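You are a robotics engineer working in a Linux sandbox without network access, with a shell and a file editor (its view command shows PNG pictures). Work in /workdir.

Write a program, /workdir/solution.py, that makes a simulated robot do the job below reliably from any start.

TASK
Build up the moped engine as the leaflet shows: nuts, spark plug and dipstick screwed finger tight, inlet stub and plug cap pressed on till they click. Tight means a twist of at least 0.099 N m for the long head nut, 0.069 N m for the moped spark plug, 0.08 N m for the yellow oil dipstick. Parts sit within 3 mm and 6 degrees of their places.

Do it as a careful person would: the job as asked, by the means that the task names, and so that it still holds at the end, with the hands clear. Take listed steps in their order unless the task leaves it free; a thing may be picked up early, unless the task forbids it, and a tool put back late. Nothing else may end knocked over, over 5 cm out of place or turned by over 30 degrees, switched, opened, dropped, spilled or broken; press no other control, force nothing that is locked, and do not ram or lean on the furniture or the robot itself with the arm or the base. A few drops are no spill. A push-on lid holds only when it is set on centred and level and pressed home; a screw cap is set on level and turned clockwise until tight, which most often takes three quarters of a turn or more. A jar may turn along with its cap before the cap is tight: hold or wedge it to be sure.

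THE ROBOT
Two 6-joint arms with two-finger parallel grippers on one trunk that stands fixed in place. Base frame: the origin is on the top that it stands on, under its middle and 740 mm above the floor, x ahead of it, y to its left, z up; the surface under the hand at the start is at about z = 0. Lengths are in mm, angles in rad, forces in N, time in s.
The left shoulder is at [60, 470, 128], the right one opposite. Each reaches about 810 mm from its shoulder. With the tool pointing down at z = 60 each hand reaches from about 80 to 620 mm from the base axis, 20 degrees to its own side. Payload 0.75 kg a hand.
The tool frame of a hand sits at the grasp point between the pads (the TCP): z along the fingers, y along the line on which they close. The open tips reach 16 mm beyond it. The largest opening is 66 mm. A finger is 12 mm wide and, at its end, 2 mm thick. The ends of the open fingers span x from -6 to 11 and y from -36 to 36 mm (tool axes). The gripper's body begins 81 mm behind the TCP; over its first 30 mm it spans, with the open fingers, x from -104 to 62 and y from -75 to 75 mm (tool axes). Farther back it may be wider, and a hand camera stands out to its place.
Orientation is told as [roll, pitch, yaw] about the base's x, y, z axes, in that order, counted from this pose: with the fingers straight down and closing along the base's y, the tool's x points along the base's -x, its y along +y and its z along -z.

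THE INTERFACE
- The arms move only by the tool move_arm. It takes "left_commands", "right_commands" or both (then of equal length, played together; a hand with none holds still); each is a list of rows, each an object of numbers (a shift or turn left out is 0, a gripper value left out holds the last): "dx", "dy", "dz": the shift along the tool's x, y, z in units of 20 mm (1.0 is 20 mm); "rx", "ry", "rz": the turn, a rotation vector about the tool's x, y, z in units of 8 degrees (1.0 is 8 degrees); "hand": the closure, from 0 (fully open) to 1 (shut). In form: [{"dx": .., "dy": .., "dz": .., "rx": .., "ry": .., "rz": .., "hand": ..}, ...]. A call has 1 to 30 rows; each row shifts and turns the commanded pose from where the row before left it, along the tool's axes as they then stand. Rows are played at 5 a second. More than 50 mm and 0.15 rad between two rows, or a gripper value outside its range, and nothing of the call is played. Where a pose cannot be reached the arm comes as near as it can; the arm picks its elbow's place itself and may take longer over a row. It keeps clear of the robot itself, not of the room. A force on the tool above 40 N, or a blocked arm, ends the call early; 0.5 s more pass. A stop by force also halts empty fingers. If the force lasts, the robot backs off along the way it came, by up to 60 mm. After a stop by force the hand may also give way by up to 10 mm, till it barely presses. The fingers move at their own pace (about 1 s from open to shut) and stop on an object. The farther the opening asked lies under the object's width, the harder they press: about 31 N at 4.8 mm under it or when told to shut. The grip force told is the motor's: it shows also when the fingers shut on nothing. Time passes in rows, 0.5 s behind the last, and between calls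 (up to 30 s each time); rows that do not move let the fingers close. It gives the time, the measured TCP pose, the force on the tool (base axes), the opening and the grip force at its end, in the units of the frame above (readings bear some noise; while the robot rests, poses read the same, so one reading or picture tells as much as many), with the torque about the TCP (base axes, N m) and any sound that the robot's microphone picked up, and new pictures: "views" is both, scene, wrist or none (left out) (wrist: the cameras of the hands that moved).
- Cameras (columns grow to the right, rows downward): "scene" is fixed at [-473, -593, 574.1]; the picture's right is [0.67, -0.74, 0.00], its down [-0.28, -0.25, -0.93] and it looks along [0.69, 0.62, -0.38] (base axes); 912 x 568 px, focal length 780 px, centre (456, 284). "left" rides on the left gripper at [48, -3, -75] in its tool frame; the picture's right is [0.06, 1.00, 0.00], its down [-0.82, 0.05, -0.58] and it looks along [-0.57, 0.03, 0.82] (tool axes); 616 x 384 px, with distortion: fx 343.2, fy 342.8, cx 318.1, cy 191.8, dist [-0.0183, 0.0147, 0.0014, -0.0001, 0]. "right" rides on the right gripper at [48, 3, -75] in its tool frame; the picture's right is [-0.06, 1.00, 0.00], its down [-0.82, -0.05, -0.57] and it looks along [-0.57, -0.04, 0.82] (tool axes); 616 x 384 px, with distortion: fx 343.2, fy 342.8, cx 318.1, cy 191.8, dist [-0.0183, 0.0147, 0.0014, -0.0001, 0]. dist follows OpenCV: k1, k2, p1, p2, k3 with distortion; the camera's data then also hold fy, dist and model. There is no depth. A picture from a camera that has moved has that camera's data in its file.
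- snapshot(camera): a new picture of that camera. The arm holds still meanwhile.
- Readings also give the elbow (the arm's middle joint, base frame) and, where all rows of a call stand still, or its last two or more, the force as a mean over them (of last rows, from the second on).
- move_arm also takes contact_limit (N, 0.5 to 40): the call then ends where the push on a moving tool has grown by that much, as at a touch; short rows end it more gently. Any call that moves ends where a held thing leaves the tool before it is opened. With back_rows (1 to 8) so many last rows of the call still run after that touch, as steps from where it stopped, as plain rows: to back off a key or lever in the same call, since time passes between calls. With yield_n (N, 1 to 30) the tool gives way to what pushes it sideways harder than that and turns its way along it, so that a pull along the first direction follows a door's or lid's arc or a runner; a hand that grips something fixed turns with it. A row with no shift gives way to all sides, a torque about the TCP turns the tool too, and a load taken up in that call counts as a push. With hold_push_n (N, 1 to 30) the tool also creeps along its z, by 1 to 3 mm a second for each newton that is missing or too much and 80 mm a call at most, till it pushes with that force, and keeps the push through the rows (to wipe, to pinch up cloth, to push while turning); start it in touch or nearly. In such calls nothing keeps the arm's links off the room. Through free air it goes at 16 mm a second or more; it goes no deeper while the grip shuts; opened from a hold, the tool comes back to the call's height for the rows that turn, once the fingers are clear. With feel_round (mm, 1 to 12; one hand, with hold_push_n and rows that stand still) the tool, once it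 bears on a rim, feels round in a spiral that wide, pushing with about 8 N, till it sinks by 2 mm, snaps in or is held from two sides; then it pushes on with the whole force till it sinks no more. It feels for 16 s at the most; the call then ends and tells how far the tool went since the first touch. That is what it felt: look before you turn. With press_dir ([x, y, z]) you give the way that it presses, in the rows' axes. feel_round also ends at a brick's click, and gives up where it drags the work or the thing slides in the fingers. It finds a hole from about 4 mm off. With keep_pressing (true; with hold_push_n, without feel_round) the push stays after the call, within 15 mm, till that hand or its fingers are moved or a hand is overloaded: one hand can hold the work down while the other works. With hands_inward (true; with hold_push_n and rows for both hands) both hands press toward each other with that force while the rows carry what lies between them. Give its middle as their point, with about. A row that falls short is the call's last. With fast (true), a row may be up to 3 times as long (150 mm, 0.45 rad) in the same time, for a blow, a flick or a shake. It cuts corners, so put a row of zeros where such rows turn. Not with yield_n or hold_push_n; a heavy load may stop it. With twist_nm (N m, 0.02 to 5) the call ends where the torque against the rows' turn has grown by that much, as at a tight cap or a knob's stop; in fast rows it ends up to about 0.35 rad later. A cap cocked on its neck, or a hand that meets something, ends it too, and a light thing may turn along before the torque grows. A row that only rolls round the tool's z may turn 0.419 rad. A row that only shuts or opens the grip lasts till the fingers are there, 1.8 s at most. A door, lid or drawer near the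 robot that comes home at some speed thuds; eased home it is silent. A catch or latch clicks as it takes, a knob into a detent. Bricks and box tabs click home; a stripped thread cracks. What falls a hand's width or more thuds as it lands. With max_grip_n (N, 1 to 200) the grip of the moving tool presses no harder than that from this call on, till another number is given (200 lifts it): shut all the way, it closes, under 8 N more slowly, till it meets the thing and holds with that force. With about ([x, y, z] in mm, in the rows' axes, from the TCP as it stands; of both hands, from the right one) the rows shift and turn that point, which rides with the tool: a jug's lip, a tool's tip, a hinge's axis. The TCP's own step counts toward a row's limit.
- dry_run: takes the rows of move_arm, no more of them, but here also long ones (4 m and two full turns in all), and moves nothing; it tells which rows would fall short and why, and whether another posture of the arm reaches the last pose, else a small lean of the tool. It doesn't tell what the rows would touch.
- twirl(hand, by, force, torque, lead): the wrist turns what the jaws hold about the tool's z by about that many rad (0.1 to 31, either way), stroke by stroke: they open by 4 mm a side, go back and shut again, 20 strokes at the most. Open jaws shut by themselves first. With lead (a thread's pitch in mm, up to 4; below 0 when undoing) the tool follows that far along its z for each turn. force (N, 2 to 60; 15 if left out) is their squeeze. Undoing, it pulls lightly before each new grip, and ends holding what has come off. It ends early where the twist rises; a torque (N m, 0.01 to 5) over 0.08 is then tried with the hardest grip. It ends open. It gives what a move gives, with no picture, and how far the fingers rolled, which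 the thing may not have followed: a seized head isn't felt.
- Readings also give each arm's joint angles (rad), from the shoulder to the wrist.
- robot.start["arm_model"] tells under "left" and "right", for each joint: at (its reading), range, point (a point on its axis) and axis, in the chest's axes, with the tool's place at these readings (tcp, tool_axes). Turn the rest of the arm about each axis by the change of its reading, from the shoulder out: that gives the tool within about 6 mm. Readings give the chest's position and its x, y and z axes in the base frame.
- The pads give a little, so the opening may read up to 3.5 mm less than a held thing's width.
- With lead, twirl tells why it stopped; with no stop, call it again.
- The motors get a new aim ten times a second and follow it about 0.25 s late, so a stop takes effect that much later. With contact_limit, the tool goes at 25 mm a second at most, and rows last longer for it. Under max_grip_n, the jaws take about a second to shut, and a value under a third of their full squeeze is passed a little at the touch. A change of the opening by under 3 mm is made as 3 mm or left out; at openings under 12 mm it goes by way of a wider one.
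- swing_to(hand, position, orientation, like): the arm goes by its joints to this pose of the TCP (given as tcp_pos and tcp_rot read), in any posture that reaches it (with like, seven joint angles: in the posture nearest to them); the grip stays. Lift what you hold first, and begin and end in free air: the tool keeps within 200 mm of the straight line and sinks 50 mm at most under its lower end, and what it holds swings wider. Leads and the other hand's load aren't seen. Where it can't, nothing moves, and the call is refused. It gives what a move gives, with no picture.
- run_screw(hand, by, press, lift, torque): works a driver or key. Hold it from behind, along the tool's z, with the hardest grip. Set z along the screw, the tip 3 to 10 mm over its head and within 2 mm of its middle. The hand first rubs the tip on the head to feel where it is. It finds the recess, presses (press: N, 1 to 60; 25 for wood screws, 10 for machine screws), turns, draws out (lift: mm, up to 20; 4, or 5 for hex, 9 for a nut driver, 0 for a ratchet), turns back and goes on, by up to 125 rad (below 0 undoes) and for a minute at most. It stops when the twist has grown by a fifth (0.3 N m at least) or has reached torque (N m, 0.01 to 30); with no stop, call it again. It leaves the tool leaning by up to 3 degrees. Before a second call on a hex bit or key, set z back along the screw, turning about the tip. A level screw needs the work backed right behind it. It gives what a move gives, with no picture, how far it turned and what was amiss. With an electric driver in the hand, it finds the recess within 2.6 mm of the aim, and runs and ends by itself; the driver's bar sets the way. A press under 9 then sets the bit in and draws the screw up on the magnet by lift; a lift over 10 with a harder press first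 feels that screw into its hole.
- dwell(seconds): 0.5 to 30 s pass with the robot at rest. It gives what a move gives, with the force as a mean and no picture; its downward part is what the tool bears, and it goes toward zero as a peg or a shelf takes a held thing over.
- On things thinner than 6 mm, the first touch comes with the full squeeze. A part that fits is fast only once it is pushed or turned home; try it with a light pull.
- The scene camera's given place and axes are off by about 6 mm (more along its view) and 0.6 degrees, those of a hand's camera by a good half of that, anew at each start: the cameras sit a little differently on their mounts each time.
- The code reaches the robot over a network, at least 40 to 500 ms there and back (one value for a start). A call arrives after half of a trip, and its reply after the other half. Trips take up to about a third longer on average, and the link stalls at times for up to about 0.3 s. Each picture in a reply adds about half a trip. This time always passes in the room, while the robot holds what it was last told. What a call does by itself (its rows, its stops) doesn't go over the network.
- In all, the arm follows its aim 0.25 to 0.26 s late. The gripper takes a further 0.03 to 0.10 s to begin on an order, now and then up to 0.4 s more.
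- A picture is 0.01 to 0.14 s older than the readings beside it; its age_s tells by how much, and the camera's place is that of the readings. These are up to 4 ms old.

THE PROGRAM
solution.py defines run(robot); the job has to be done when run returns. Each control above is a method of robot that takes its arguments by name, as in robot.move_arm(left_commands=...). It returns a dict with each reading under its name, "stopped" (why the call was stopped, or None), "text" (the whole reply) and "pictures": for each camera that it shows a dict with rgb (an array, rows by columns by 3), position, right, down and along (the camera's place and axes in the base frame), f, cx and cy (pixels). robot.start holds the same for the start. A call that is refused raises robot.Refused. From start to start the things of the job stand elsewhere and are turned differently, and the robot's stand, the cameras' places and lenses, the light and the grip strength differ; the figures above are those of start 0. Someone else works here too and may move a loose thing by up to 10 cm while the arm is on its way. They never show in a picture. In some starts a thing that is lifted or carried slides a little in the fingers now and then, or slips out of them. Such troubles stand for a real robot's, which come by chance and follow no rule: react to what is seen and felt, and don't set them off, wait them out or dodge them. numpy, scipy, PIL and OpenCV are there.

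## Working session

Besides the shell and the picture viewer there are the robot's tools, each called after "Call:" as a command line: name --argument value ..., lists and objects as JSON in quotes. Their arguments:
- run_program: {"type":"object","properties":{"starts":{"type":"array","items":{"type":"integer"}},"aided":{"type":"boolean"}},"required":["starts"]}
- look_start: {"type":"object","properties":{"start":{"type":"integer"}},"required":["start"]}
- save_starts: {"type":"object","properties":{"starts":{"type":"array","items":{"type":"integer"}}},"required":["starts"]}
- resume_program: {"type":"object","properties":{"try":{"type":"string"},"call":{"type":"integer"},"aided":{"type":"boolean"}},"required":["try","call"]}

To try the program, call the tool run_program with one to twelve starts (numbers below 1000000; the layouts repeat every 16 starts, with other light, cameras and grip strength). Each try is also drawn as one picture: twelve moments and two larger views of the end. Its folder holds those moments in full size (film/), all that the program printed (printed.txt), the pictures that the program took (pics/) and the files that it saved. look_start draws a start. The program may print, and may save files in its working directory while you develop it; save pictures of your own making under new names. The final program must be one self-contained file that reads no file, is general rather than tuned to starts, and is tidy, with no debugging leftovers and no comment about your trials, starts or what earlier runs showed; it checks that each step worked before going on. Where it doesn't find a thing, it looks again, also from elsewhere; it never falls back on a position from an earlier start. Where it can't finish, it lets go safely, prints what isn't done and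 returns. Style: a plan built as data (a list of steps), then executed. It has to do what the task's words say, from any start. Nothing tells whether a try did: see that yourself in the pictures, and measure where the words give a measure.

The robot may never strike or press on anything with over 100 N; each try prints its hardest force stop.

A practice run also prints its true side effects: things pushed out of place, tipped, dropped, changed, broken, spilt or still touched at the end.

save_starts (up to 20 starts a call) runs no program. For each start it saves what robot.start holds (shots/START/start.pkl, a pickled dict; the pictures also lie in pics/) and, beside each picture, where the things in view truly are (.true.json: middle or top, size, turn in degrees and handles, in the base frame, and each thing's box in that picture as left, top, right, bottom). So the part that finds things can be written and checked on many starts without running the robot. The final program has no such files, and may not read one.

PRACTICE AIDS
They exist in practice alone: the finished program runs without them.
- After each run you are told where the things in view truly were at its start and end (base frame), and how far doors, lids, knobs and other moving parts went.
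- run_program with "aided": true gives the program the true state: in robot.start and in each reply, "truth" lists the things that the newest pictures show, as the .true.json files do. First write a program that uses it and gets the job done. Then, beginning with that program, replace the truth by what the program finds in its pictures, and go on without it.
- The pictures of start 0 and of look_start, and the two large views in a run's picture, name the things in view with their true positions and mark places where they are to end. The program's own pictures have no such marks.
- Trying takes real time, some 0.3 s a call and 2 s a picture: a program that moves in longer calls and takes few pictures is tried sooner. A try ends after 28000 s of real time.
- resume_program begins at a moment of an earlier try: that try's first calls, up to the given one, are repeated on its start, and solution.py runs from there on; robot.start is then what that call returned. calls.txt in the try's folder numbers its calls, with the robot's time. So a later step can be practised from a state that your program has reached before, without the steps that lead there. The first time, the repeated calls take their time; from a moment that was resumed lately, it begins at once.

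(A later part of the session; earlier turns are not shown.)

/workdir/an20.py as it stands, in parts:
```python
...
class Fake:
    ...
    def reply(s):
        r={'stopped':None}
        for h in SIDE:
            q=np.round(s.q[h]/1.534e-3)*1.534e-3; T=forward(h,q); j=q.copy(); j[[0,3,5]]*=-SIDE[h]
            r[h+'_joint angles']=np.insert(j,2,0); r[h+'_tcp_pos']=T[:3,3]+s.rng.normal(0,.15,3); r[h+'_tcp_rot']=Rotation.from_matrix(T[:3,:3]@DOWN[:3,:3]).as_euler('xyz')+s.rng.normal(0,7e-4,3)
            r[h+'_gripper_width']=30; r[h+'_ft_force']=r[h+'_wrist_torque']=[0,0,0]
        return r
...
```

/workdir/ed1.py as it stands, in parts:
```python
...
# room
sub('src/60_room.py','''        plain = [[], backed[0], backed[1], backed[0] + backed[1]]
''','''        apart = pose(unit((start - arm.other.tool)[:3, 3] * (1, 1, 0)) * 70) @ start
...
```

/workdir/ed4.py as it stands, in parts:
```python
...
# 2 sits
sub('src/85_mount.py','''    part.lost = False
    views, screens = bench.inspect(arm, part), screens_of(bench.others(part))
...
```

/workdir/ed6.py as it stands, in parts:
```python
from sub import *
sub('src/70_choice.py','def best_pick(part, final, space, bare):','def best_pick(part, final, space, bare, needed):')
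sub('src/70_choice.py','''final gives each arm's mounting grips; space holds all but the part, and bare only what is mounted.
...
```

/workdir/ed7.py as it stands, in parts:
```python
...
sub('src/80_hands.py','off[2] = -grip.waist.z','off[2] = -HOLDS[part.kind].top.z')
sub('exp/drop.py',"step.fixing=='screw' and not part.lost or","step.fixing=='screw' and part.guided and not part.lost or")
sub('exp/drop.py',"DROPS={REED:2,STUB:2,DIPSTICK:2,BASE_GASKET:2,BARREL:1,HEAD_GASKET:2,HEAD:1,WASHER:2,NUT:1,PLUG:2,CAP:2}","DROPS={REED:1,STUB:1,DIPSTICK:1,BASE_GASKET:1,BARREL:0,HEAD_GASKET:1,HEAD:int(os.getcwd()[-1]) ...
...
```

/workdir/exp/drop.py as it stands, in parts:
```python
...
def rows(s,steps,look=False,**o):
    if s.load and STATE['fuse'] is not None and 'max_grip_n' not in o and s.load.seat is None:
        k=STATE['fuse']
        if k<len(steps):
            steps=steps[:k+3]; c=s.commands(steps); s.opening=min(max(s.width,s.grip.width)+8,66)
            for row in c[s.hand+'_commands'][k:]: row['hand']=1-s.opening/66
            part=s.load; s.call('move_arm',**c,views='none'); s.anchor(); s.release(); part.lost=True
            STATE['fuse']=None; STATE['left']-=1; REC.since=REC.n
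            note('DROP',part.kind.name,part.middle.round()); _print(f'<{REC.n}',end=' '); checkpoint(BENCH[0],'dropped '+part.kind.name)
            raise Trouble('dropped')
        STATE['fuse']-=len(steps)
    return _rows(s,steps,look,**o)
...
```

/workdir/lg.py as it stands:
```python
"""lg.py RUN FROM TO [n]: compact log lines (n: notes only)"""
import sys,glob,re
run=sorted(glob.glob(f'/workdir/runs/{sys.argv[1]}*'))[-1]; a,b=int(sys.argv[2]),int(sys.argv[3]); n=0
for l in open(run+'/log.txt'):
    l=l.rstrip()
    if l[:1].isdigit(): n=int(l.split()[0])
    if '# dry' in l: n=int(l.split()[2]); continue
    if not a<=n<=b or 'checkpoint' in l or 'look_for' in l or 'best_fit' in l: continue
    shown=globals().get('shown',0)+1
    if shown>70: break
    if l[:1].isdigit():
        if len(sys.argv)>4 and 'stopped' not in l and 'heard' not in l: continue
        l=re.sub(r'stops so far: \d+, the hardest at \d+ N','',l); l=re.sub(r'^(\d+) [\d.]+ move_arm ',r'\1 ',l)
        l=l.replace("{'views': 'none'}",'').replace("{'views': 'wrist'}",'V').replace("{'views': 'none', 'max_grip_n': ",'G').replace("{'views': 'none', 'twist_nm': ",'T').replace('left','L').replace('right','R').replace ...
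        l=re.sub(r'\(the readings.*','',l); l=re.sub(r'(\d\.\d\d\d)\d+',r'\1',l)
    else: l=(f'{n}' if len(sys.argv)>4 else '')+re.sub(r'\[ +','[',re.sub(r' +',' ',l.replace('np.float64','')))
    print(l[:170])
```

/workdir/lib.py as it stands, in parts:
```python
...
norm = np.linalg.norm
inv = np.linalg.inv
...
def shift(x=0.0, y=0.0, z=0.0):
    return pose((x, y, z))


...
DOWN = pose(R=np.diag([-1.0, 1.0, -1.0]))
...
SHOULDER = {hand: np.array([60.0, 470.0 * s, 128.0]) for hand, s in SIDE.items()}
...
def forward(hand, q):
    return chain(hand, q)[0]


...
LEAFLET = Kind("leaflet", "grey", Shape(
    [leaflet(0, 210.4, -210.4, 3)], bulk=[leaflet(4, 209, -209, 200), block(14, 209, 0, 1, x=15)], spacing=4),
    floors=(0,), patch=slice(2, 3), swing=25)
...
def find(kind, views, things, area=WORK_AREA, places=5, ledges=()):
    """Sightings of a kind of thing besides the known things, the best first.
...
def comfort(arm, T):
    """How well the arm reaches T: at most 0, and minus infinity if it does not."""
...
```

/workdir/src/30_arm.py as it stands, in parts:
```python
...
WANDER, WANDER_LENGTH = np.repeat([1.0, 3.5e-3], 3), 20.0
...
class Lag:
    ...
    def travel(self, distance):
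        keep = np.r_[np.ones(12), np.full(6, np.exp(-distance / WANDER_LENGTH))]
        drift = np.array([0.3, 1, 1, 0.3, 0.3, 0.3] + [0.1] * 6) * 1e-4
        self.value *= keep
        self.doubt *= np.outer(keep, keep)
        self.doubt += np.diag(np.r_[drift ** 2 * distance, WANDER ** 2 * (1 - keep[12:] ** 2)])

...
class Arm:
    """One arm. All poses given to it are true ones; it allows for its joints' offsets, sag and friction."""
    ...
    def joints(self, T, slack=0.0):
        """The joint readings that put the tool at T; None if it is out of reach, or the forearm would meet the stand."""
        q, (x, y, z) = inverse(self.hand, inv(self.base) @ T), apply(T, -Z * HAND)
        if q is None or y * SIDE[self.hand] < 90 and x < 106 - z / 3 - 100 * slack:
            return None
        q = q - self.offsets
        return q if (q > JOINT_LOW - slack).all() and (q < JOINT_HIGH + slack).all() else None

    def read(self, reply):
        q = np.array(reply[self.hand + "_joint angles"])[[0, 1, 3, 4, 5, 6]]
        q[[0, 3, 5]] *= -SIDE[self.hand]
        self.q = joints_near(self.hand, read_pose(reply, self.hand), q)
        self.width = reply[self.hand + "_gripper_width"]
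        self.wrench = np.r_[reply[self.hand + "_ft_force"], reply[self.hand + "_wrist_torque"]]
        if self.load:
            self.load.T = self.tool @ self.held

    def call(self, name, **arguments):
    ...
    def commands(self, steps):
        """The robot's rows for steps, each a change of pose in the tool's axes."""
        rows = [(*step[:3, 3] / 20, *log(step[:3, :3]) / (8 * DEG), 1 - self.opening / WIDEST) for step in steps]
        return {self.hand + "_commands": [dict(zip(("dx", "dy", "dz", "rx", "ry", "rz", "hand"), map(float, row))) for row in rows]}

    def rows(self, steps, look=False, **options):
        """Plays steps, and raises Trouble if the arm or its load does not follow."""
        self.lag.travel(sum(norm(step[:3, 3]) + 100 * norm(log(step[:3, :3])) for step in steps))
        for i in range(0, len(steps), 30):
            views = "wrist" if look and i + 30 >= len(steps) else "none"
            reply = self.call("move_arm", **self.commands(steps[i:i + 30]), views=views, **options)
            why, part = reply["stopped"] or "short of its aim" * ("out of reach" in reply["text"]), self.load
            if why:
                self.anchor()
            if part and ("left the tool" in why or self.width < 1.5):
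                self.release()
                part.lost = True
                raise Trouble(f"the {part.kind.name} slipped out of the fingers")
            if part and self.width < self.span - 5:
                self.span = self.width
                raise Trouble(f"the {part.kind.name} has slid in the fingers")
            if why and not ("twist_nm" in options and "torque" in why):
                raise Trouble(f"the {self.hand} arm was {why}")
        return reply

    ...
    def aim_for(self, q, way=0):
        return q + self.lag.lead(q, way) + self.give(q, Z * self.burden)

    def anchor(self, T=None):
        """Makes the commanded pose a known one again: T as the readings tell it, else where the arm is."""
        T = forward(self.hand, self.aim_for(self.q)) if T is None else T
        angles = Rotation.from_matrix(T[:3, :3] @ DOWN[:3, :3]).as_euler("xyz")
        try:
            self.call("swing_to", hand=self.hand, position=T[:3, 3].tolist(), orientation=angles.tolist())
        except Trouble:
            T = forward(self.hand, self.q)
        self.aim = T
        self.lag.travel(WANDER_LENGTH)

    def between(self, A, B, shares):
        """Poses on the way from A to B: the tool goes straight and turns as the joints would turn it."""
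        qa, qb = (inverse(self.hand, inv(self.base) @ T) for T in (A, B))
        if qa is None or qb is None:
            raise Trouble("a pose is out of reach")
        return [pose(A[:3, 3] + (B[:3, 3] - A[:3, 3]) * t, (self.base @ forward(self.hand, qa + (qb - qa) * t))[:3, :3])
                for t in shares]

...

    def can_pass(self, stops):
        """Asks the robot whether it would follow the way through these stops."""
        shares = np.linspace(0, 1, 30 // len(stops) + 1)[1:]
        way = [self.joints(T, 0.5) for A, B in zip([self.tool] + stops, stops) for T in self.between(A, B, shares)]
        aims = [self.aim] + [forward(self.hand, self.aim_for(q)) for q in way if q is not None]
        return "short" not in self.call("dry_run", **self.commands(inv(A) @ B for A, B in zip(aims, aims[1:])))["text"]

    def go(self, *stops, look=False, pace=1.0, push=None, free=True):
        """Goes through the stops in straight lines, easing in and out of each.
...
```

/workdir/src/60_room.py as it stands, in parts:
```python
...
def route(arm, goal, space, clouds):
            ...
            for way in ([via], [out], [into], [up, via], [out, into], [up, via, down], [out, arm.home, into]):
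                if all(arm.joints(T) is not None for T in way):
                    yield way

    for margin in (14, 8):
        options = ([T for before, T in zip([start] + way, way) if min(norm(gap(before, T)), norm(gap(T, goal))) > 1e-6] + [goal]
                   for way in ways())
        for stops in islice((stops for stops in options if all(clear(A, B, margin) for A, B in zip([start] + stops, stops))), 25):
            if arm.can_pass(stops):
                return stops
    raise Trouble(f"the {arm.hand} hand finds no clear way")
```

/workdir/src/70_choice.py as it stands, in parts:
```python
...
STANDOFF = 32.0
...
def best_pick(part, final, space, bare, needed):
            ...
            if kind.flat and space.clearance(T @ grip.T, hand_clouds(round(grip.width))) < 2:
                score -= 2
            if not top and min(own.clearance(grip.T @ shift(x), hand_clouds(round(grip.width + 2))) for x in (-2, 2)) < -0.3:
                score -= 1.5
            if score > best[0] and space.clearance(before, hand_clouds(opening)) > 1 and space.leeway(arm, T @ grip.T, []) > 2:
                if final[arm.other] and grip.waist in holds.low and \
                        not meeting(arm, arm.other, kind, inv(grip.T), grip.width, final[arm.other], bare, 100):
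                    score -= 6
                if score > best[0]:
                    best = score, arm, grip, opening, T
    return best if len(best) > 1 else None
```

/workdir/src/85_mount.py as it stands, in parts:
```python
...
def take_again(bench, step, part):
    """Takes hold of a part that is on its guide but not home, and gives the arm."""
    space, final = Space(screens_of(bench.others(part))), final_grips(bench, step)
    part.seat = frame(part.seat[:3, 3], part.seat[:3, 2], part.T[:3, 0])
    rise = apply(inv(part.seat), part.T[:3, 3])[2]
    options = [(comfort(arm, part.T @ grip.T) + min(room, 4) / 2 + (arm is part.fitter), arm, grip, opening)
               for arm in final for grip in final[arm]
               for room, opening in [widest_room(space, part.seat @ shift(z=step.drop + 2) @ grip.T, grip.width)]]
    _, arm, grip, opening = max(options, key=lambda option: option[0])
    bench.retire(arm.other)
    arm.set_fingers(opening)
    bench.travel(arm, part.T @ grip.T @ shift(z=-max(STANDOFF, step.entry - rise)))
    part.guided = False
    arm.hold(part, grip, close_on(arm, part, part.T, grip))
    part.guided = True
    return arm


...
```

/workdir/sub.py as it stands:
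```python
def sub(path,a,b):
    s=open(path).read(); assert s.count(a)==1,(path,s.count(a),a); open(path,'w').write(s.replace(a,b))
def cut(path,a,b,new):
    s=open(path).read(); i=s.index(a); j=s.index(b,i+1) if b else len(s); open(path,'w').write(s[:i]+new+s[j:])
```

```bash
cd /workdir && cat > ed10.py <<'E'
from sub import *
cut('src/30_arm.py','    def anchor(self','    def between','''    def anchor(self, T=None):
        """Makes the commanded pose a known one again: T as the readings tell it, else where the arm is."""
        T, posture = forward(self.hand, self.aim_for(self.q)) if T is None else T, self.posture
        for T in (T, shift(z=60) @ T, self.home):
            angles = Rotation.from_matrix(T[:3, :3] @ DOWN[:3, :3]).as_euler("xyz")
            try:
                self.call("swing_to", hand=self.hand, position=T[:3, 3].tolist(), orientation=angles.tolist(), like=posture)
            except Trouble:
                T = forward(self.hand, self.q)
            wrist_flipped = self.q[4] < 0
            if not wrist_flipped:
                break
        self.aim = T
        self.lag.travel(WANDER_LENGTH)

''')
sub('src/30_arm.py','''        q = np.array(reply[self.hand + "_joint angles"])[[0, 1, 3, 4, 5, 6]]
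''','''        self.posture = list(map(float, reply[self.hand + "_joint angles"]))
        q = np.array(self.posture)[[0, 1, 3, 4, 5, 6]]
''')
sub('src/30_arm.py','''            views = "wrist" if look and i + 30 >= len(steps) else "none"
''','''            views, before = "wrist" if look and i + 30 >= len(steps) else "none", self.q
''')
sub('src/30_arm.py','''            if why:
                self.anchor()
''','''            if why:
                back = (before - self.q) * min(0.03 / (norm((before - self.q)[:3]) + 1e-6), 1) * (not reply["stopped"])
                self.anchor(forward(self.hand, self.aim_for(self.q + back)))
''')
sub('src/30_arm.py','''    def anchor(self, T=None):
        """Makes the commanded pose a known one again: T as the readings tell it, else where the arm is."""
        T, posture = forward(self.hand, self.aim_for(self.q)) if T is None else T, self.posture
''','''    def anchor(self, T):
        """Makes the commanded pose a known one again: T, as the readings tell it."""
        posture = self.posture
''')
cut('src/30_arm.py','    def can_pass','    def go(','''    def rehearse(self, stops):
        """What the robot says about the way through these stops."""
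        shares = np.linspace(0, 1, 30 // len(stops) + 1)[1:]
        way = [self.joints(T, 0.5) for A, B in zip([self.tool] + stops, stops) for T in self.between(A, B, shares)]
        aims = [self.aim] + [forward(self.hand, self.aim_for(q)) for q in way if q is not None]
        return self.call("dry_run", **self.commands(inv(A) @ B for A, B in zip(aims, aims[1:])))["text"]

    def barred(self, T):
        """Tells whether the robot keeps the tool from this pose, as too near to its own body."""
        near = norm(T[:2, 3] - SHOULDER[self.hand][:2]) < 260 or norm(T[:2, 3]) < 160
        return near and all(words in answer for answer in [self.rehearse([T])] for words in ("robot's body", "no clear posture"))

''')
sub('src/60_room.py','if arm.can_pass(stops):','if "short" not in arm.rehearse(stops):')
sub('src/70_choice.py','''                if score > best[0]:
                    best = score''','''                if score > best[0] and not arm.barred(shift(z=-2) @ T @ grip.T) and not arm.barred(before):
                    best = score''')
sub('src/85_mount.py','''    options = [(comfort(arm, part.T @ grip.T) + min(room, 4) / 2 + (arm is part.fitter), arm, grip, opening)
               for arm in final for grip in final[arm]
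''','''    back = shift(z=-max(STANDOFF, step.entry - rise))
    options = [(comfort(arm, tool) + comfort(arm, tool @ back) + min(room, 4) / 2 + (arm is part.fitter), arm, grip, opening)
               for arm in final for grip in final[arm] for tool in [part.T @ grip.T]
''')
sub('src/85_mount.py','bench.travel(arm, part.T @ grip.T @ shift(z=-max(STANDOFF, step.entry - rise)))','bench.travel(arm, part.T @ grip.T @ back)')
sub('exp/drop.py','s.anchor();','s.anchor(forward(s.hand,s.aim_for(s.q)));')
E
python3 ed10.py; grep -n "anchor(" src/*.py | cut -c1-120; echo "Arm.barred=lambda *a: False" >> dv.py; python3 build.py
python3 lg.py 039_start26 996 1003 | grep -v "^ # dry\|^ # fit" | cut -c1-200 | head -12; python3 lg.py 039_start30 1409 1415 | grep "pick\|sight" | cut -c1-200 | head; python3 lg.py 039_start28 705 800 | grep "#" | grep -v "^ # dry\|^ # fit" | cut -c1-170 | head -24
```

```text
src/30_arm.py:161:                self.anchor(forward(self.hand, self.aim_for(self.q + back)))
src/30_arm.py:195:    def anchor(self, T):
src/75_bench.py:69:            arm.anchor(arm.home)
997 L 10  [263.9 387.7 293.0] [1.6 -1.2 1.0] [0.0 -0.05 0.06] 24.6 0.1  
999 R 15 V [305.3 -138.3 80.7] [-2.0 -2.2 0.4] [-0.05 0.0 -0.06] 26.7 0.0  
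1001 R 22 V [295.3 -123.8 85.1] [-0.8 -2.7 0.2] [0.0 0.0 0.04] 26.7 0.1  
 # sight head nut 2 40 [307. -117. 13.] -> [([301.0, -127.0, 10.0], 76)] 0s TRUE [[48, -68, 7], [399, -98, 7], [296, -128, 8], [147, -6, 7]]
 # pick head nut [301. -127. 10.] None 2.1s
 # bring TROUBLE no hand can get at the head nut
 # Trouble: no hand can get at the head nut.
 # pick head nut [301. -127. 10.] None 2.0s
1003 R 6 V [287.7 -136.0 77.0] [1.4 2.7 -0.7] [0.02 -0.04 0.06] 26.7 0.0  
 # pick head nut [359. 125. 15.] None 4.4s
 # sight head nut 2 40 [359. 125. 15.] -> [([359.0, 125.0, 15.0], 87), ([359.0, 125.0, 15.0], 93)] 0s TRUE []
 # pick head nut [359. 125. 15.] None 3.4s
 # pick head nut [359. 125. 15.] None 3.4s
 # sight copper head gasket 4 130 [325. 561. 58.] -> [([325.0, 560.0, 25.0], 0)] 7s TRUE [[328, 562, 25]]
 # sight copper head gasket 3 73 [325. 560. 25.] -> [([325.0, 560.0, 25.0], 0), ([325.0, 560.0, 25.0], 0)] 2s TRUE [[328, 562, 25]]
 # pick copper head gasket [325. 560. 25.] ((-3.0), 'left', 'z', -3, 'd', 4, 'open', 66, 'tilt', 0) 0.0s
 # held moved [-0.1 -0.5 0.3] [-0.1 -0.4 0.1] off plan [0.2 -0.5 0.5] [-0.1 -0.4 0.1] q0.57
 # held moved [0.1 0. -0.2] [0. 0.1 0. ] off plan [0.3 -0.5 0.4] [-0.1 -0.2 0.2] q0.58
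 # pick copper head gasket [327. 561. 25.] ((-3.0), 'left', 'z', -3, 'd', 4, 'open', 66, 'tilt', 0) 0.1s
 # sight copper head gasket 2 73 [327. 561. 25.] -> [([327.0, 560.0, 25.0], 0)] 0s TRUE [[329, 562, 25], [329, 562, 37], [327, 560, 57]]
 # pick copper head gasket [327. 560. 25.] ((-3.0), 'left', 'z', -3, 'd', 4, 'open', 66, 'tilt', 0) 0.0s
 # held moved [-0.1 -0.5 0.2] [0.1 -0.6 -0.1] off plan [-0. -0.5 0. ] [0.1 -0.6 -0.1] q0.58
 # held moved [0. 0. -0.1] [0. 0.1 0. ] off plan [-0. -0.5 -0.1] [0.1 -0.5 -0. ] q0.58
 # pick copper head gasket [327. 561. 25.] ((-3.0), 'left', 'z', -3, 'd', 4, 'open', 66, 'tilt', 0) 0.0s
 # sight copper head gasket 2 73 [327. 561. 25.] -> [([327.0, 561.0, 25.0], 0)] 0s TRUE [[329, 562, 25], [329, 562, 36], [329, 561, 56]]
 # pick copper head gasket [327. 561. 25.] ((-3.0), 'left', 'z', -3, 'd', 4, 'open', 66, 'tilt', 0) 0.0s
 # held moved [-0.2 -0.5 0.4] [-0.1 -0.6 0. ] off plan [0.3 -0.5 -0.5] [-0.1 -0.5 0. ] q0.57
 # held moved [0. 0. -0.2] [-0. 0.1 0. ] off plan [0.3 -0.5 -0.6] [-0.1 -0.4 0.1] q0.58
 # pick copper head gasket [327. 561. 25.] ((-3.0), 'left', 'z', -3, 'd', 4, 'open', 66, 'tilt', 0) 0.0s
 # sight copper head gasket 2 73 [327. 561. 25.] -> [([327.0, 561.0, 25.0], 0)] 0s TRUE [[329, 562, 25], [328, 562, 36], [329, 561, 56]]
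 # pick copper head gasket [327. 561. 25.] ((-3.0), 'left', 'z', -3, 'd', 4, 'open', 66, 'tilt', 0) 0.0s
 # held moved [0.2 -0.6 0.3] [-0.1 -0.5 -0.1] off plan [0.9 -0.6 0.4] [-0.1 -0.4 -0.1] q0.57
```

```bash
cd /workdir && ls && wc -l src/* && ls runs | tail -20 && cat RESUME 2>/dev/null; cat exp/full.py
```

```text
KEEP
RESUME
__pycache__
an1.py
an10.py
an11.py
an12.py
an13.py
an14.py
an15.py
an16.py
an17.py
an18.py
an19.py
an2.py
an20.py
an21.py
an22.py
an23.py
an24.py
an25.py
an26.py
an27.py
an3.py
an30.py
an31.py
an32.py
an33.py
an34.py
an35.py
an36.py
an37.py
an38.py
an39.py
an4.py
an40.py
an41.py
an42.py
an43.py
an44.py
an45.py
an46.py
an47.py
an48.py
an5.py
an50.py
an51.py
an52.py
an53.py
an54.py
an55.py
an6.py
an60.py
an61.py
an62.py
an63.py
an64.py
an65.py
an66.py
an67.py
an68.py
an69.py
an7.py
an70.py
an71.py
an72.py
an73.py
an8.py
an9.py
build.py
dbg.py
dev.py
dv.py
ed1.py
ed10.py
ed2.py
ed3.py
ed4.py
ed5.py
ed6.py
ed7.py
ed8.py
ed9.py
exp
lg.py
lib.py
mont.py
off.py
pics
pv.py
rec.py
runs
sfm.py
shots
show.py
solution.py
src
src_bak_ctx10
src_bak_ctx11
src_bak_ctx12
src_bak_ctx13
src_bak_ctx8
src_bak_ctx9
st.py
start0
sub.py
   146 src/10_geom.py
   103 src/15_shape.py
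   176 src/20_view.py
   304 src/30_arm.py
    86 src/40_calib.py
    89 src/50_parts.py
   237 src/55_find.py
   124 src/60_room.py
   123 src/65_grips.py
    30 src/68_plan.py
   122 src/70_choice.py
   214 src/75_bench.py
   235 src/80_hands.py
   220 src/85_mount.py
    82 src/90_run.py
  2291 total
037_start15
037_start8
037_start9
038_start16
038_start17
038_start18
038_start19
038_start20
038_start21
038_start22
038_start23
039_start24
039_start25
039_start26
039_start27
039_start28
039_start29
039_start30
039_start31
040_start0
/workdir/runs/025_start1/ck/461.pkl

def run(robot):
    b,resumed=begin(robot,Bench)
    try:
        if not resumed:
            b.survey(); checkpoint(b,'survey')
            for step in {step.kind: step for step in reversed(PLAN[1:]) if step.kind.small}.values(): make_room(b,step)
            checkpoint(b,'room')
        done=sum(t.mounted for t in b.things)-1
        for step in PLAN[done:]: carry_out(b,step)
        print('ALL DONE')
    except Trouble as e: print('GAVE UP',e)
    except Exception: traceback.print_exc(file=sys.stdout); return
    for arm in b.arms.values(): succeeds(stand_down,b,arm)
```

```bash
cd /workdir && cat src/90_run.py src/68_plan.py src/70_choice.py
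```

```text
# ------------------------------------------------------------------ the job

ATTEMPTS = 7


def back_off(bench, step, part):
    """After a trouble: gets the hands into free air. A part that is not on its guide is put down, if it is small or askew."""
    seat = bench.engine.T @ step.seat
    if part.lost and part.seat is None and norm((part.middle - seat[:3, 3])[:2]) < 60:
        part.seat, part.fitter = seat, bench.nearest_arm(seat[:3, 3])
    for arm in sorted(bench.arms.values(), key=lambda arm: bool(arm.load)):
        if arm.load and part.guided:
            leave(arm, step)
        elif arm.load:
            if part.seat is not None:
                arm.go(shift(z=max(step.entry + HOVER - height_over(part.seat, arm), 0)) @ arm.tool, free=False)
                part.seat = None
            bench.retire(arm.other)
            arm.look()
            check_hold(bench, arm, closely=True)
            if part.kind.small or askew(arm, 3.5, 3.5 * DEG):
                park(bench, arm)
        else:
            if arm.opening == 0:
                arm.set_fingers(arm.width + 10)
            if bench.space(arm).clearance(arm.tool, carried(arm)) < 8:
                arm.go(arm.tool @ shift(z=-STANDOFF), free=False)


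def succeeds(action, *arguments):
    try:
        action(*arguments)
    except Trouble as trouble:
        print(f"Trouble: {trouble}.")
        return False
    return True


def make_room(bench, step):
    """Sets aside those parts for a step that the earlier steps would box in."""
    final, built = final_grips(bench, step), [(s.kind.shape, bench.engine.T @ s.seat) for s in PLAN[:PLAN.index(step)]]
    for part in [thing for thing in bench.things if thing.kind is step.kind]:
        for _ in range(3):
            now, later = pick_for(bench, part, final), pick_for(bench, part, final, built)
            if not now or later and later[0] > now[0] - 1.4:
                break
            if not succeeds(lambda: park(bench, fetch(bench, part, final))):
                succeeds(back_off, bench, step, part)


def carry_out(bench, step):
    """Works at a step until it is done, or has failed too often."""
    part = choose_part(bench, step)
    for _ in range(ATTEMPTS):
        unseen = part.lost and part.seat is not None
        if not unseen and not succeeds(mount, bench, step, part):
            succeeds(back_off, bench, step, part)
        in_hand = any(arm.load for arm in bench.arms.values())
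        if part.seat is not None and not in_hand and succeeds(check_mounted, bench, step, part):
            return
    raise Trouble(f"the {step.kind.name} could not be mounted")


def stand_down(bench, arm):
    """Puts down what the hand still holds, and takes the hand away."""
    if arm.load:
        park(bench, arm)
    bench.retire(arm)


def run(robot):
    bench, left = Bench(robot), list(PLAN)
    if succeeds(bench.survey) or succeeds(bench.survey, 25):
        for step in {step.kind: step for step in reversed(PLAN[1:]) if step.kind.small}.values():
            make_room(bench, step)
        while left and succeeds(carry_out, bench, left[0]):
            left.pop(0)
    for arm in bench.arms.values():
        succeeds(stand_down, bench, arm)
    print("Not done: " + ", ".join(step.kind.name for step in left) + "." if left else "The engine is built up.")


# ---------------------------------------------------------------- the plan

class Step:
    """One part to be mounted, with its underside at this place of the engine's frame.

    It meets its guide, the thing that it is lined up with, at the height entry above that place, and is lowered
    to the height drop. There it is let go, pressed home, or screwed down to a twist on a thread of this pitch.
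    """

    def __init__(self, kind, place, entry, drop=0.0, guide=ENGINE, fixing="lay", pitch=0.0, twist=0.0):
        self.kind, self.seat, self.entry, self.drop, self.guide = kind, pose(place), entry, drop, guide
        self.fixing, self.pitch, self.twist = fixing, pitch, twist
        self.turns = kind.turns if fixing == "lay" and kind.turns else 24


PLAN = [
    Step(REED, (0, POCKET, 66), entry=24),
    Step(STUB, (0, POCKET, 96), entry=15, guide=REED, fixing="press"),
    Step(DIPSTICK, (0, FILLER, 75), entry=26, drop=5, fixing="screw", pitch=1.5, twist=0.08),
    Step(BASE_GASKET, (0, 0, 100), entry=110, drop=28),
    Step(BARREL, (0, 0, 102), entry=108),
    Step(HEAD_GASKET, (0, 0, 172), entry=38, drop=4),
    Step(HEAD, (0, 0, 174), entry=36),
    *(Step(WASHER, (x, y, 195), entry=15, drop=3) for x, y in STUDS),
    *(Step(NUT, (x, y, 198), entry=12, drop=6, fixing="screw", pitch=1.0, twist=0.099) for x, y in STUDS),
    Step(PLUG, (0, 0, 178), entry=11, drop=5, guide=HEAD, fixing="screw", pitch=1.25, twist=0.069),
    Step(CAP, (0, 0, 220), entry=16, guide=PLUG, fixing="press"),
]


# ------------------------------------------------------ choosing how to move

HOVER = 8.0
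STANDOFF = 32.0


def best_seat(arm, step, engine, held, opening, space, needed=0.0):
    """The turn of the step's seat at which this hold suits the arm best, with a score, or None."""
    options = []
    for k in range(step.turns):
        seat = engine.T @ step.seat @ turn(Z, 2 * np.pi * k / step.turns)
        low, high = (seat @ shift(z=height) @ inv(held) for height in (step.drop, step.entry + HOVER + 4))
        score = comfort(arm, low) + comfort(arm, high)
        if score > -np.inf:
            room = space.clearance(shift(z=2) @ low, hand_clouds(round(opening)))
            if room > needed:
                options.append((score + min(room, 8) / 3, seat))
    return max(options, key=lambda option: option[0], default=None)


def mounting_grips(arm, step, engine, space):
    """The grips with which the arm can mount the step's part."""
    def fits(grip):
        return best_seat(arm, step, engine, inv(grip.T), min(grip.width + 8, WIDEST), space, 1) is not None

    grips = [grip for grip in top_grips(step.kind) if grip.upright or not HOLDS[step.kind].stands]
    return grips * fits(grips[0]) if step.turns > 4 else list(filter(fits, grips))


def meeting(giver, taker, kind, held, width, grips, space, tries=400):
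    """Where in the air the taker can take over the part: its pose, the end taken and one of the grips; or None."""
    giving = inv(held)
    hand = Space([(hand_shape(round(width)), giving), (hand_shape(round(width + 10)), giving @ shift(z=-10))], table=False)
    grips = [(min(hand.clearance(end @ grip.T @ shift(z=-back), hand_clouds(round(grip.width + 12))) for back in (0, 25)), end, grip)
             for end in ends_of(kind, np.eye(4)) for grip in grips
             if grip.upright and grip.T[:3, 2] @ end[:3, :3].T @ giving[:3, 2] < 0.5]
    grips = sorted((option for option in grips if option[0] > 1), key=lambda option: -option[0])[:8]
    random, options = np.random.default_rng(0), []
    for k in range(tries * bool(grips)):
        room, end, grip = grips[k % len(grips)]
        taking = end @ grip.T
        between = frame(taking[:3, 3], giving[:3, 2] - taking[:3, 2], giving[:3, 2] + taking[:3, 2] + giving[:3, 0] / 50)
        place = frame(random.uniform((150, -120, 170), (300, 120, 360)), Y * SIDE[taker.hand], -Z)
        T = nudge(place, random.normal(0, (0, 0, 0, 0.3, 0.45, 0.5))) @ inv(between)
        score = comfort(giver, T @ giving) + comfort(taker, T @ taking)
        if score > -np.inf:
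            options.append((score + comfort(taker, T @ taking @ shift(z=-45)) + min(room, 4) / 4 - T[2, 3] / 500, T, end, grip))
    for score, T, end, grip in sorted(options, key=lambda option: -option[0])[:20]:
        tools = (T @ giving, T @ giving @ shift(z=-50), T @ end @ grip.T, T @ end @ grip.T @ shift(z=-45))
        if score > -5 and all(space.clearance(tool, hand_clouds(30)) > 20 for tool in tools):
            return T, end, grip
    return None


def parking(arm, picked, space):
    """A pose on the table, in reach of both arms, at which the arm can leave its load much as it was picked."""
    shape, axis = arm.load.kind.shape, picked[:3, 2]
    tilt = angle_between(axis, Z)
    squared = turn(np.cross(Z, axis), np.round(tilt / (np.pi / 2)) * np.pi / 2 - tilt) if abs(axis[2]) < 0.9999 else np.eye(4)
    spots = [(min(space.free_round(x, y), 70) / 12 + sum(comfort(a, tool_at((x, y, 40))) for a in arm.team.values())
              - norm((x - 160, y + 30 * SIDE[arm.hand])) / 100, x, y) for x in range(80, 330, 12) for y in range(-120, 121, 12)]
    corners = np.r_[shape.corners, apply(inv(arm.held) @ shift(z=1.5), np.concatenate(fingers(arm.width + 10)))]
    for lying, (_, x, y) in product((squared @ picked, picked, DOWN @ arm.held), sorted(spots, reverse=True)[:30]):
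        lowest = apply(lying, corners)[:, 2].min()
        lying, options = pose(-apply(lying, shape.middle) * (1, 1, 0) - Z * lowest) @ lying, []
        for yaw in np.radians(range(0, 360, 30)):
            T = shift(x, y) @ turn(Z, yaw) @ lying
            tool = T @ inv(arm.held)
            score = comfort(arm, tool) + comfort(arm, shift(z=STANDOFF) @ tool)
            if score > -np.inf and space.leeway(arm, shift(z=8) @ tool, hand_clouds(round(arm.width + 12))) > 4:
                options.append((score, T))
        if options:
            return max(options, key=lambda option: option[0])[1]
    raise Trouble("there is no room to put a part down")


def best_pick(part, final, space, bare, needed):
    """The score, arm, grip, opening and pose of the part with which it gets to its seat most surely.

    final gives each arm's mounting grips; space holds all but the part, and bare only what is mounted;
    needed is the least room beside the fingers.
    Best is a grip that can mount the part; next come a part that is left upright or handed over to be taken
    again, and last one that is laid aside as it is.
    """
    kind, holds, options, best = part.kind, HOLDS[part.kind], [], (-np.inf,)
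    own = Space([(kind.shape, np.eye(4))], table=False)
    for T in ends_of(kind, part.T):
        for grip in [*top_grips(kind), *other_grips(kind, T)]:
            tool = T @ grip.T
            for arm in final if tool[2, 2] < -0.6 else ():
                ease = comfort(arm, tool) - 4 * (1 + tool[2, 2]) - 6 * tool[2, 1] ** 2
                ease -= sum(1 + 2 * (norm(gap(tool, missed)[3:]) < 10 * DEG) for who, missed in part.misses if who is arm)
                if grip.waist is holds.top:
                    ease -= (not grip.upright) * (1 + 2 * kind.flat) + (0 if grip in final[arm] else 3 if holds.stands else 20)
                else:
                    ease -= 4 if final[arm.other] and grip.waist in holds.low else 10
                if ease > -np.inf:
                    options.append((ease, arm, T, grip))
    for ease, arm, T, deepest in sorted(options, key=lambda option: -option[0]):
        if ease < best[0]:
            break
        top = deepest.waist is holds.top or kind.flat
        grip = next((grip for grip in deepest.shallower()
                     if space.clearance(T @ shift(z=4.5 * top) @ grip.T, hand_clouds(round(grip.width + 4))) > needed
                     and (top or own.clearance(grip.T, hand_clouds(round(grip.width + 2))) > -0.3)), None)
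        if grip:
            room, opening = widest_room(space, T @ grip.T @ shift(z=-4 - 4 * top), grip.width)
            before = T @ grip.T @ shift(z=-STANDOFF)
            score = ease + comfort(arm, before) - max(4 - room, 0) ** 2 / 3 - max(5.5 - grip.depth, 0) / 2 * (not top)
            if kind.flat and space.clearance(T @ grip.T, hand_clouds(round(grip.width))) < 2:
                score -= 2
            if not top and min(own.clearance(grip.T @ shift(x), hand_clouds(round(grip.width + 2))) for x in (-2, 2)) < -0.3:
                score -= 1.5
            if score > best[0] and space.clearance(before, hand_clouds(opening)) > 1 and space.leeway(arm, T @ grip.T, []) > 2:
                if final[arm.other] and grip.waist in holds.low and \
                        not meeting(arm, arm.other, kind, inv(grip.T), grip.width, final[arm.other], bare, 100):
                    score -= 6
                if score > best[0] and not arm.barred(shift(z=-2) @ T @ grip.T) and not arm.barred(before):
                    best = score, arm, grip, opening, T
    return best if len(best) > 1 else None
```

```bash
cd /workdir && cat src/80_hands.py
```

```text
# --------------------------------------------------- taking and passing parts

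def spins(kind):
    """Turns about its axis by which a part may have rolled in the fingers."""
    return [turn(Z, spin * DEG) for spin in ((0, 20, -20) if kind.small and kind.turns else (0,))]


def hold_axes(arm):
    """In the tool's frame: the way across the load, the way that the fingers close, and the load's axis."""
    return frame(Z, Y, arm.grasped[:3, 2])[:3, [1, 2, 0]]


def differs(arm, held, distance, angle):
    """Tells whether the load sits off that pose in the fingers by more than this distance or tilt."""
    return norm(apply(arm.held, arm.grip.at) - apply(held, arm.grip.at)) > distance or \
        angle_between(arm.held[:3, 2], held[:3, 2]) > angle


def refit_held(arm, slide=0.4):
    """Finds from the arm's last picture how its load sits in the fingers, and tells how well that fits."""
    kind, views, pivot = arm.load.kind, [arm.view.in_hand()], pose(arm.grip.at)

    def refit(starts, *spread):
        spread += (0.2 if kind.small and kind.turns else 0.03,)
        return max((fit(kind.shape, T, views, spread, 5.0, axes=hold_axes(arm), pivot=arm.grip.at)[:2] for T in starts),
                   key=lambda result: result[1])

    T, quality = refit((arm.grasped @ spin for spin in spins(kind)), 1.5, 0.8, slide, 0.008, 0.012)
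    if quality < max(0.85 * arm.match, 0.5):
        if kind.small:
            slid, better = refit((shift(x) @ T for x in (0, -2.5, 2.5)), 1.5, 0.8, 1.2, 0.008, 0.03)
        else:
            turns = product(np.radians(range(-12, 13, 6)), np.radians(range(-8, 9, 4)))
            slid, better = refit((nudge(T @ pivot, np.r_[0, 0, 0, 0, angles]) @ inv(pivot) for angles in turns), 2, 0.8, 2, 0.02, 0.06)
        if better > quality + 0.08:
            arm.grasped, T, quality = slid, slid, better
    if kind.turns == 6:
        T = T @ turn(Z, -round(yaw_of(inv(arm.grasped) @ T) * 3 / np.pi) * np.pi / 3)
    arm.held, arm.load.T, arm.match = T, arm.tool @ T, quality
    return quality


def witness(bench, arm):
    """Has the other hand look at the load from the side, which shows if it has slid or tilted in the fingers."""
    part, helper, pivot, grasped = arm.load, arm.other, pose(arm.grip.at), arm.grasped
    poses, holder = [], Space(arm_shapes(arm), table=False)
    for yaw, pitch, distance in product(np.radians(range(0, 360, 20)), np.radians((-35, -20, 0)), (170, 220, 280, 350)):
        post = outlook(helper, part.middle, yaw, pitch, distance, (-0.8, 0, 1))
        side = unit(apply(post, helper.mount[:3, 3]) - part.middle)
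        if abs(side @ arm.tool[:3, 1]) > 0.45 and side @ unit(SHOULDER[helper.hand] - part.middle) > 0.15 \
                and holder.leeway(helper, post, carried(helper)) > 18:
            poses.append(post)
    views = bench.look_from(helper, poses, part.kind.shape, part.T, part)
    tool, spread = arm.tool, (2, 1.2, 2, 0.02, 0.1, 0.2 if part.kind.small and part.kind.turns else 0.02)
    screens = bench.screens(helper, part) + [(finger_shape(round(arm.width)), tool, 1.2)]

    def refit(x=0.0, z=0.0, tilt=0.0):
        start = tool @ nudge(arm.held @ pivot, np.array([x, 0, z, 0, tilt, 0])) @ inv(pivot)
        return fit(part.kind.shape, start, views, spread, 4.0, screens, tool[:3, :3] @ hold_axes(arm), arm.grip.at)

    if views:
        stayed = best_fit(part.kind, [refit()], views, screens)
        starts = product((-4, 0, 4), (-4, 0, 4), (-0.5, -0.25, 0, 0.25, 0.5))
        slid = best_fit(part.kind, [refit(*start) for start in starts], views, screens)
        T, merit = slid if slid[1] > stayed[1] + 0.05 else stayed
        if merit > 0.8 * CREDIBLE and differs(arm, inv(tool) @ T, 3.2, 3.5 * DEG):
            before, arm.grasped = arm.match, inv(tool) @ T
            if refit_held(arm, slide=1.2) > before - 0.04:
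                arm.grasped = arm.held
            else:
                arm.grasped = grasped
                refit_held(arm)
    bench.retire(helper)


def check_hold(bench, arm, closely=False):
    """Finds how the load sits in the fingers; the other hand helps where the arm's own picture leaves doubt."""
    before, grasped = arm.match, arm.grasped
    if refit_held(arm) < max(0.8 * before, 0.4) or closely or arm.load.kind.small and arm.grasped is not grasped:
        witness(bench, arm)


def askew(arm, distance, angle):
    return differs(arm, inv(arm.grip.T), distance, angle)


def close_on(arm, part, T, grip):
    """Goes in to a part at pose T, shuts the fingers on it, and gives its pose in the hand."""
    goal = T @ grip.T
    arm.go(goal @ shift(z=-grip.depth - 10))
    arm.settle(goal @ shift(z=-grip.depth - 10), 1.2)
    opening, on_table = arm.opening, apply(goal, Z * TIP)[2] < -1
    feeling = on_table and not part.kind.small
    for short in (4.5, 3, 1.5, 0) if feeling else (0,):
        arm.go(goal @ shift(z=-short), free=False)
        if arm.wrench[2] > 9:
            break
    if apply(inv(goal), arm.tool[:3, 3])[2] > -4 - 3 * part.kind.flat:
        arm.set_fingers(0, 18 if feeling else HOLDS[part.kind].squeeze)
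        if grip.waist.least < arm.width < grip.width + 2.5:
            pivot, planned = pose(grip.at), inv(grip.T)
            off = gap(planned @ pivot, inv(arm.tool) @ T @ pivot) * (1, 0, 1, 0, 1, 0)
            if on_table and part.kind.flat:
                off[2] = -HOLDS[part.kind].top.z
            return nudge(planned @ pivot, off) @ inv(pivot)
        arm.set_fingers(opening)
    arm.go(goal @ shift(z=-STANDOFF), free=False)
    raise Trouble(f"the fingers missed the {part.kind.name}")


def let_go(arm, back=STANDOFF, margin=5):
    """Opens the fingers a little and draws them off the load."""
    tool = arm.tool
    arm.release()
    arm.set_fingers(max(arm.width, arm.grip.width) + 2 * margin)
    arm.go(tool @ shift(z=-back), free=False)


def last_look(bench, arm, part, T, grip, spread):
    """Goes to where the hand sets in for a grip on a part at T, and gives the part's pose as seen from there."""
    bench.travel(arm, T @ grip.T @ shift(z=-STANDOFF), look=True)
    screens, held = bench.screens(arm, part), arm.other.load is part
    seen, quality, _ = max((fit(part.kind.shape, T @ spin, [arm.view], spread, 5.0, screens, T[:3, :3] if held else np.eye(3))
                            for spin in spins(part.kind)[:3 if held else 1]), key=lambda result: result[1])
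    if quality < CREDIBLE:
        raise Trouble(f"the {part.kind.name} is not where it was")
    return spun_like(part.kind, seen, T)


def take(bench, arm, part, grip, opening):
    """Picks up a loose part."""
    bench.retire(arm.other)
    arm.set_fingers(opening)
    part.misses.append((arm, part.T @ grip.T))
    part.T = at_rest(part.kind, last_look(bench, arm, part, part.T, grip, (1.5, 1.5, 0.5, 0.02, 0.02, 0.04)))
    on_engine = part.middle[2] > 90
    if part.kind.small or part.picked is None:
        part.picked = part.T
    arm.hold(part, grip, close_on(arm, part, part.T, grip))
    part.misses = []
    arm.go(shift(z=STANDOFF) @ arm.tool if on_engine else arm.tool @ shift(z=-STANDOFF), look=True, free=False)
    refit_held(arm)


def hand_over(bench, giver, T, end, grip):
    """Passes the giver's load, held up at pose T, to the other hand."""
    taker, part = giver.other, giver.load
    bench.travel(giver, T @ inv(giver.held), look=True)
    check_hold(bench, giver, closely=True)
    taker.set_fingers(grip.width + 12)
    seen = last_look(bench, taker, part, part.T @ end, grip, (1, 1, 1, 0.03, 0.03, 0.2))
    held = close_on(taker, part, seen, grip)
    let_go(giver, back=50)
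    taker.hold(part, grip, held)
    bench.retire(giver)
    taker.look()
    refit_held(taker)


def come_down(bench, arm, goal):
    """Takes the load to a pose close over something, from above, and has a picture taken there."""
    above = [T for T in (shift(z=z) @ goal for z in (16, 8)) if comfort(arm, T) > -2][:1]
    arm.go(*route(arm, (above or [goal])[0], bench.space(arm), carried(arm)), *[goal] * len(above), look=True)


def park(bench, arm):
    """Leaves a small load on the table where both arms can get at it, and a large one where it was first taken."""
    part, space = arm.load, bench.space(arm)
    if part.kind.small:
        upright = arm.grip.waist is HOLDS[part.kind].top and HOLDS[part.kind].stands
        spot = parking(arm, np.eye(4) if upright else part.picked, space)
    else:
        def suits(spot):
            tool = spot @ inv(arm.held)
            return comfort(arm, tool) + min(space.clearance(tool, hand_clouds(round(arm.width))), 4)

        spot = max((part.picked @ turn(Z, 2 * np.pi * k / part.kind.turns) for k in range(part.kind.turns)), key=suits)
    come_down(bench, arm, shift(z=12) @ spot @ inv(arm.held))
    check_hold(bench, arm)
    arm.go(shift(z=-0.5) @ spot @ inv(arm.held), pace=0.6, free=False)
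    let_go(arm)
    part.T = at_rest(part.kind, part.T)


def bare_space(bench):
    return Space(screens_of(thing for thing in bench.things if thing.mounted or thing.kind in (LEAFLET, STAND)))


def final_grips(bench, step):
    return {arm: mounting_grips(arm, step, bench.engine, bare_space(bench)) for arm in bench.arms.values()}


def pick_for(bench, part, final, shapes=()):
    """The best pick for a part among the other things and these further shapes, or None; at need the fingers may graze."""
    space, bare = Space([*screens_of(bench.others(part)), *shapes]), bare_space(bench)
    return None if part.lost else best_pick(part, final, space, bare, 0.3) or best_pick(part, final, space, bare, -1.3)


def choose_part(bench, step):
    """The loose part of the step's kind that is best to get at."""
    parts, final = [thing for thing in bench.things if thing.kind is step.kind and not thing.mounted], final_grips(bench, step)
    return parts[0] if len(parts) == 1 else max(parts, key=lambda part: (pick_for(bench, part, final) or [-np.inf])[0])


def fetch(bench, part, final):
    """Finds a loose part and picks it up; gives the arm that has it."""
    pick = pick_for(bench, part, final)
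    arm = pick[1] if pick else bench.nearest_arm(part.middle)
    bench.locate(arm, part)
    if part.kind is BARREL:
        bench.orient(arm, part)
    pick = pick_for(bench, part, final)
    if pick is None:
        raise Trouble(f"no hand can get at the {part.kind.name}")
    _, arm, grip, opening, part.T = pick
    take(bench, arm, part, grip, opening)
    return arm


def bring(bench, step, part):
    """Gets the part into a hand that can mount it, and gives that arm."""
    final = final_grips(bench, step)
    for _ in range(5):
        arm = next((arm for arm in bench.arms.values() if arm.load), None) or fetch(bench, part, final)
        if arm.load is part and arm.grip in final[arm]:
            return arm
        place = arm.load is part and arm.grip.waist in HOLDS[step.kind].low and \
            meeting(arm, arm.other, step.kind, arm.held, arm.grip.width, final[arm.other], Space(screens_of(bench.others(part))))
        if place:
            hand_over(bench, arm, *place)
        else:
            park(bench, arm)
    raise Trouble(f"the {step.kind.name} does not get into the right hand")
```

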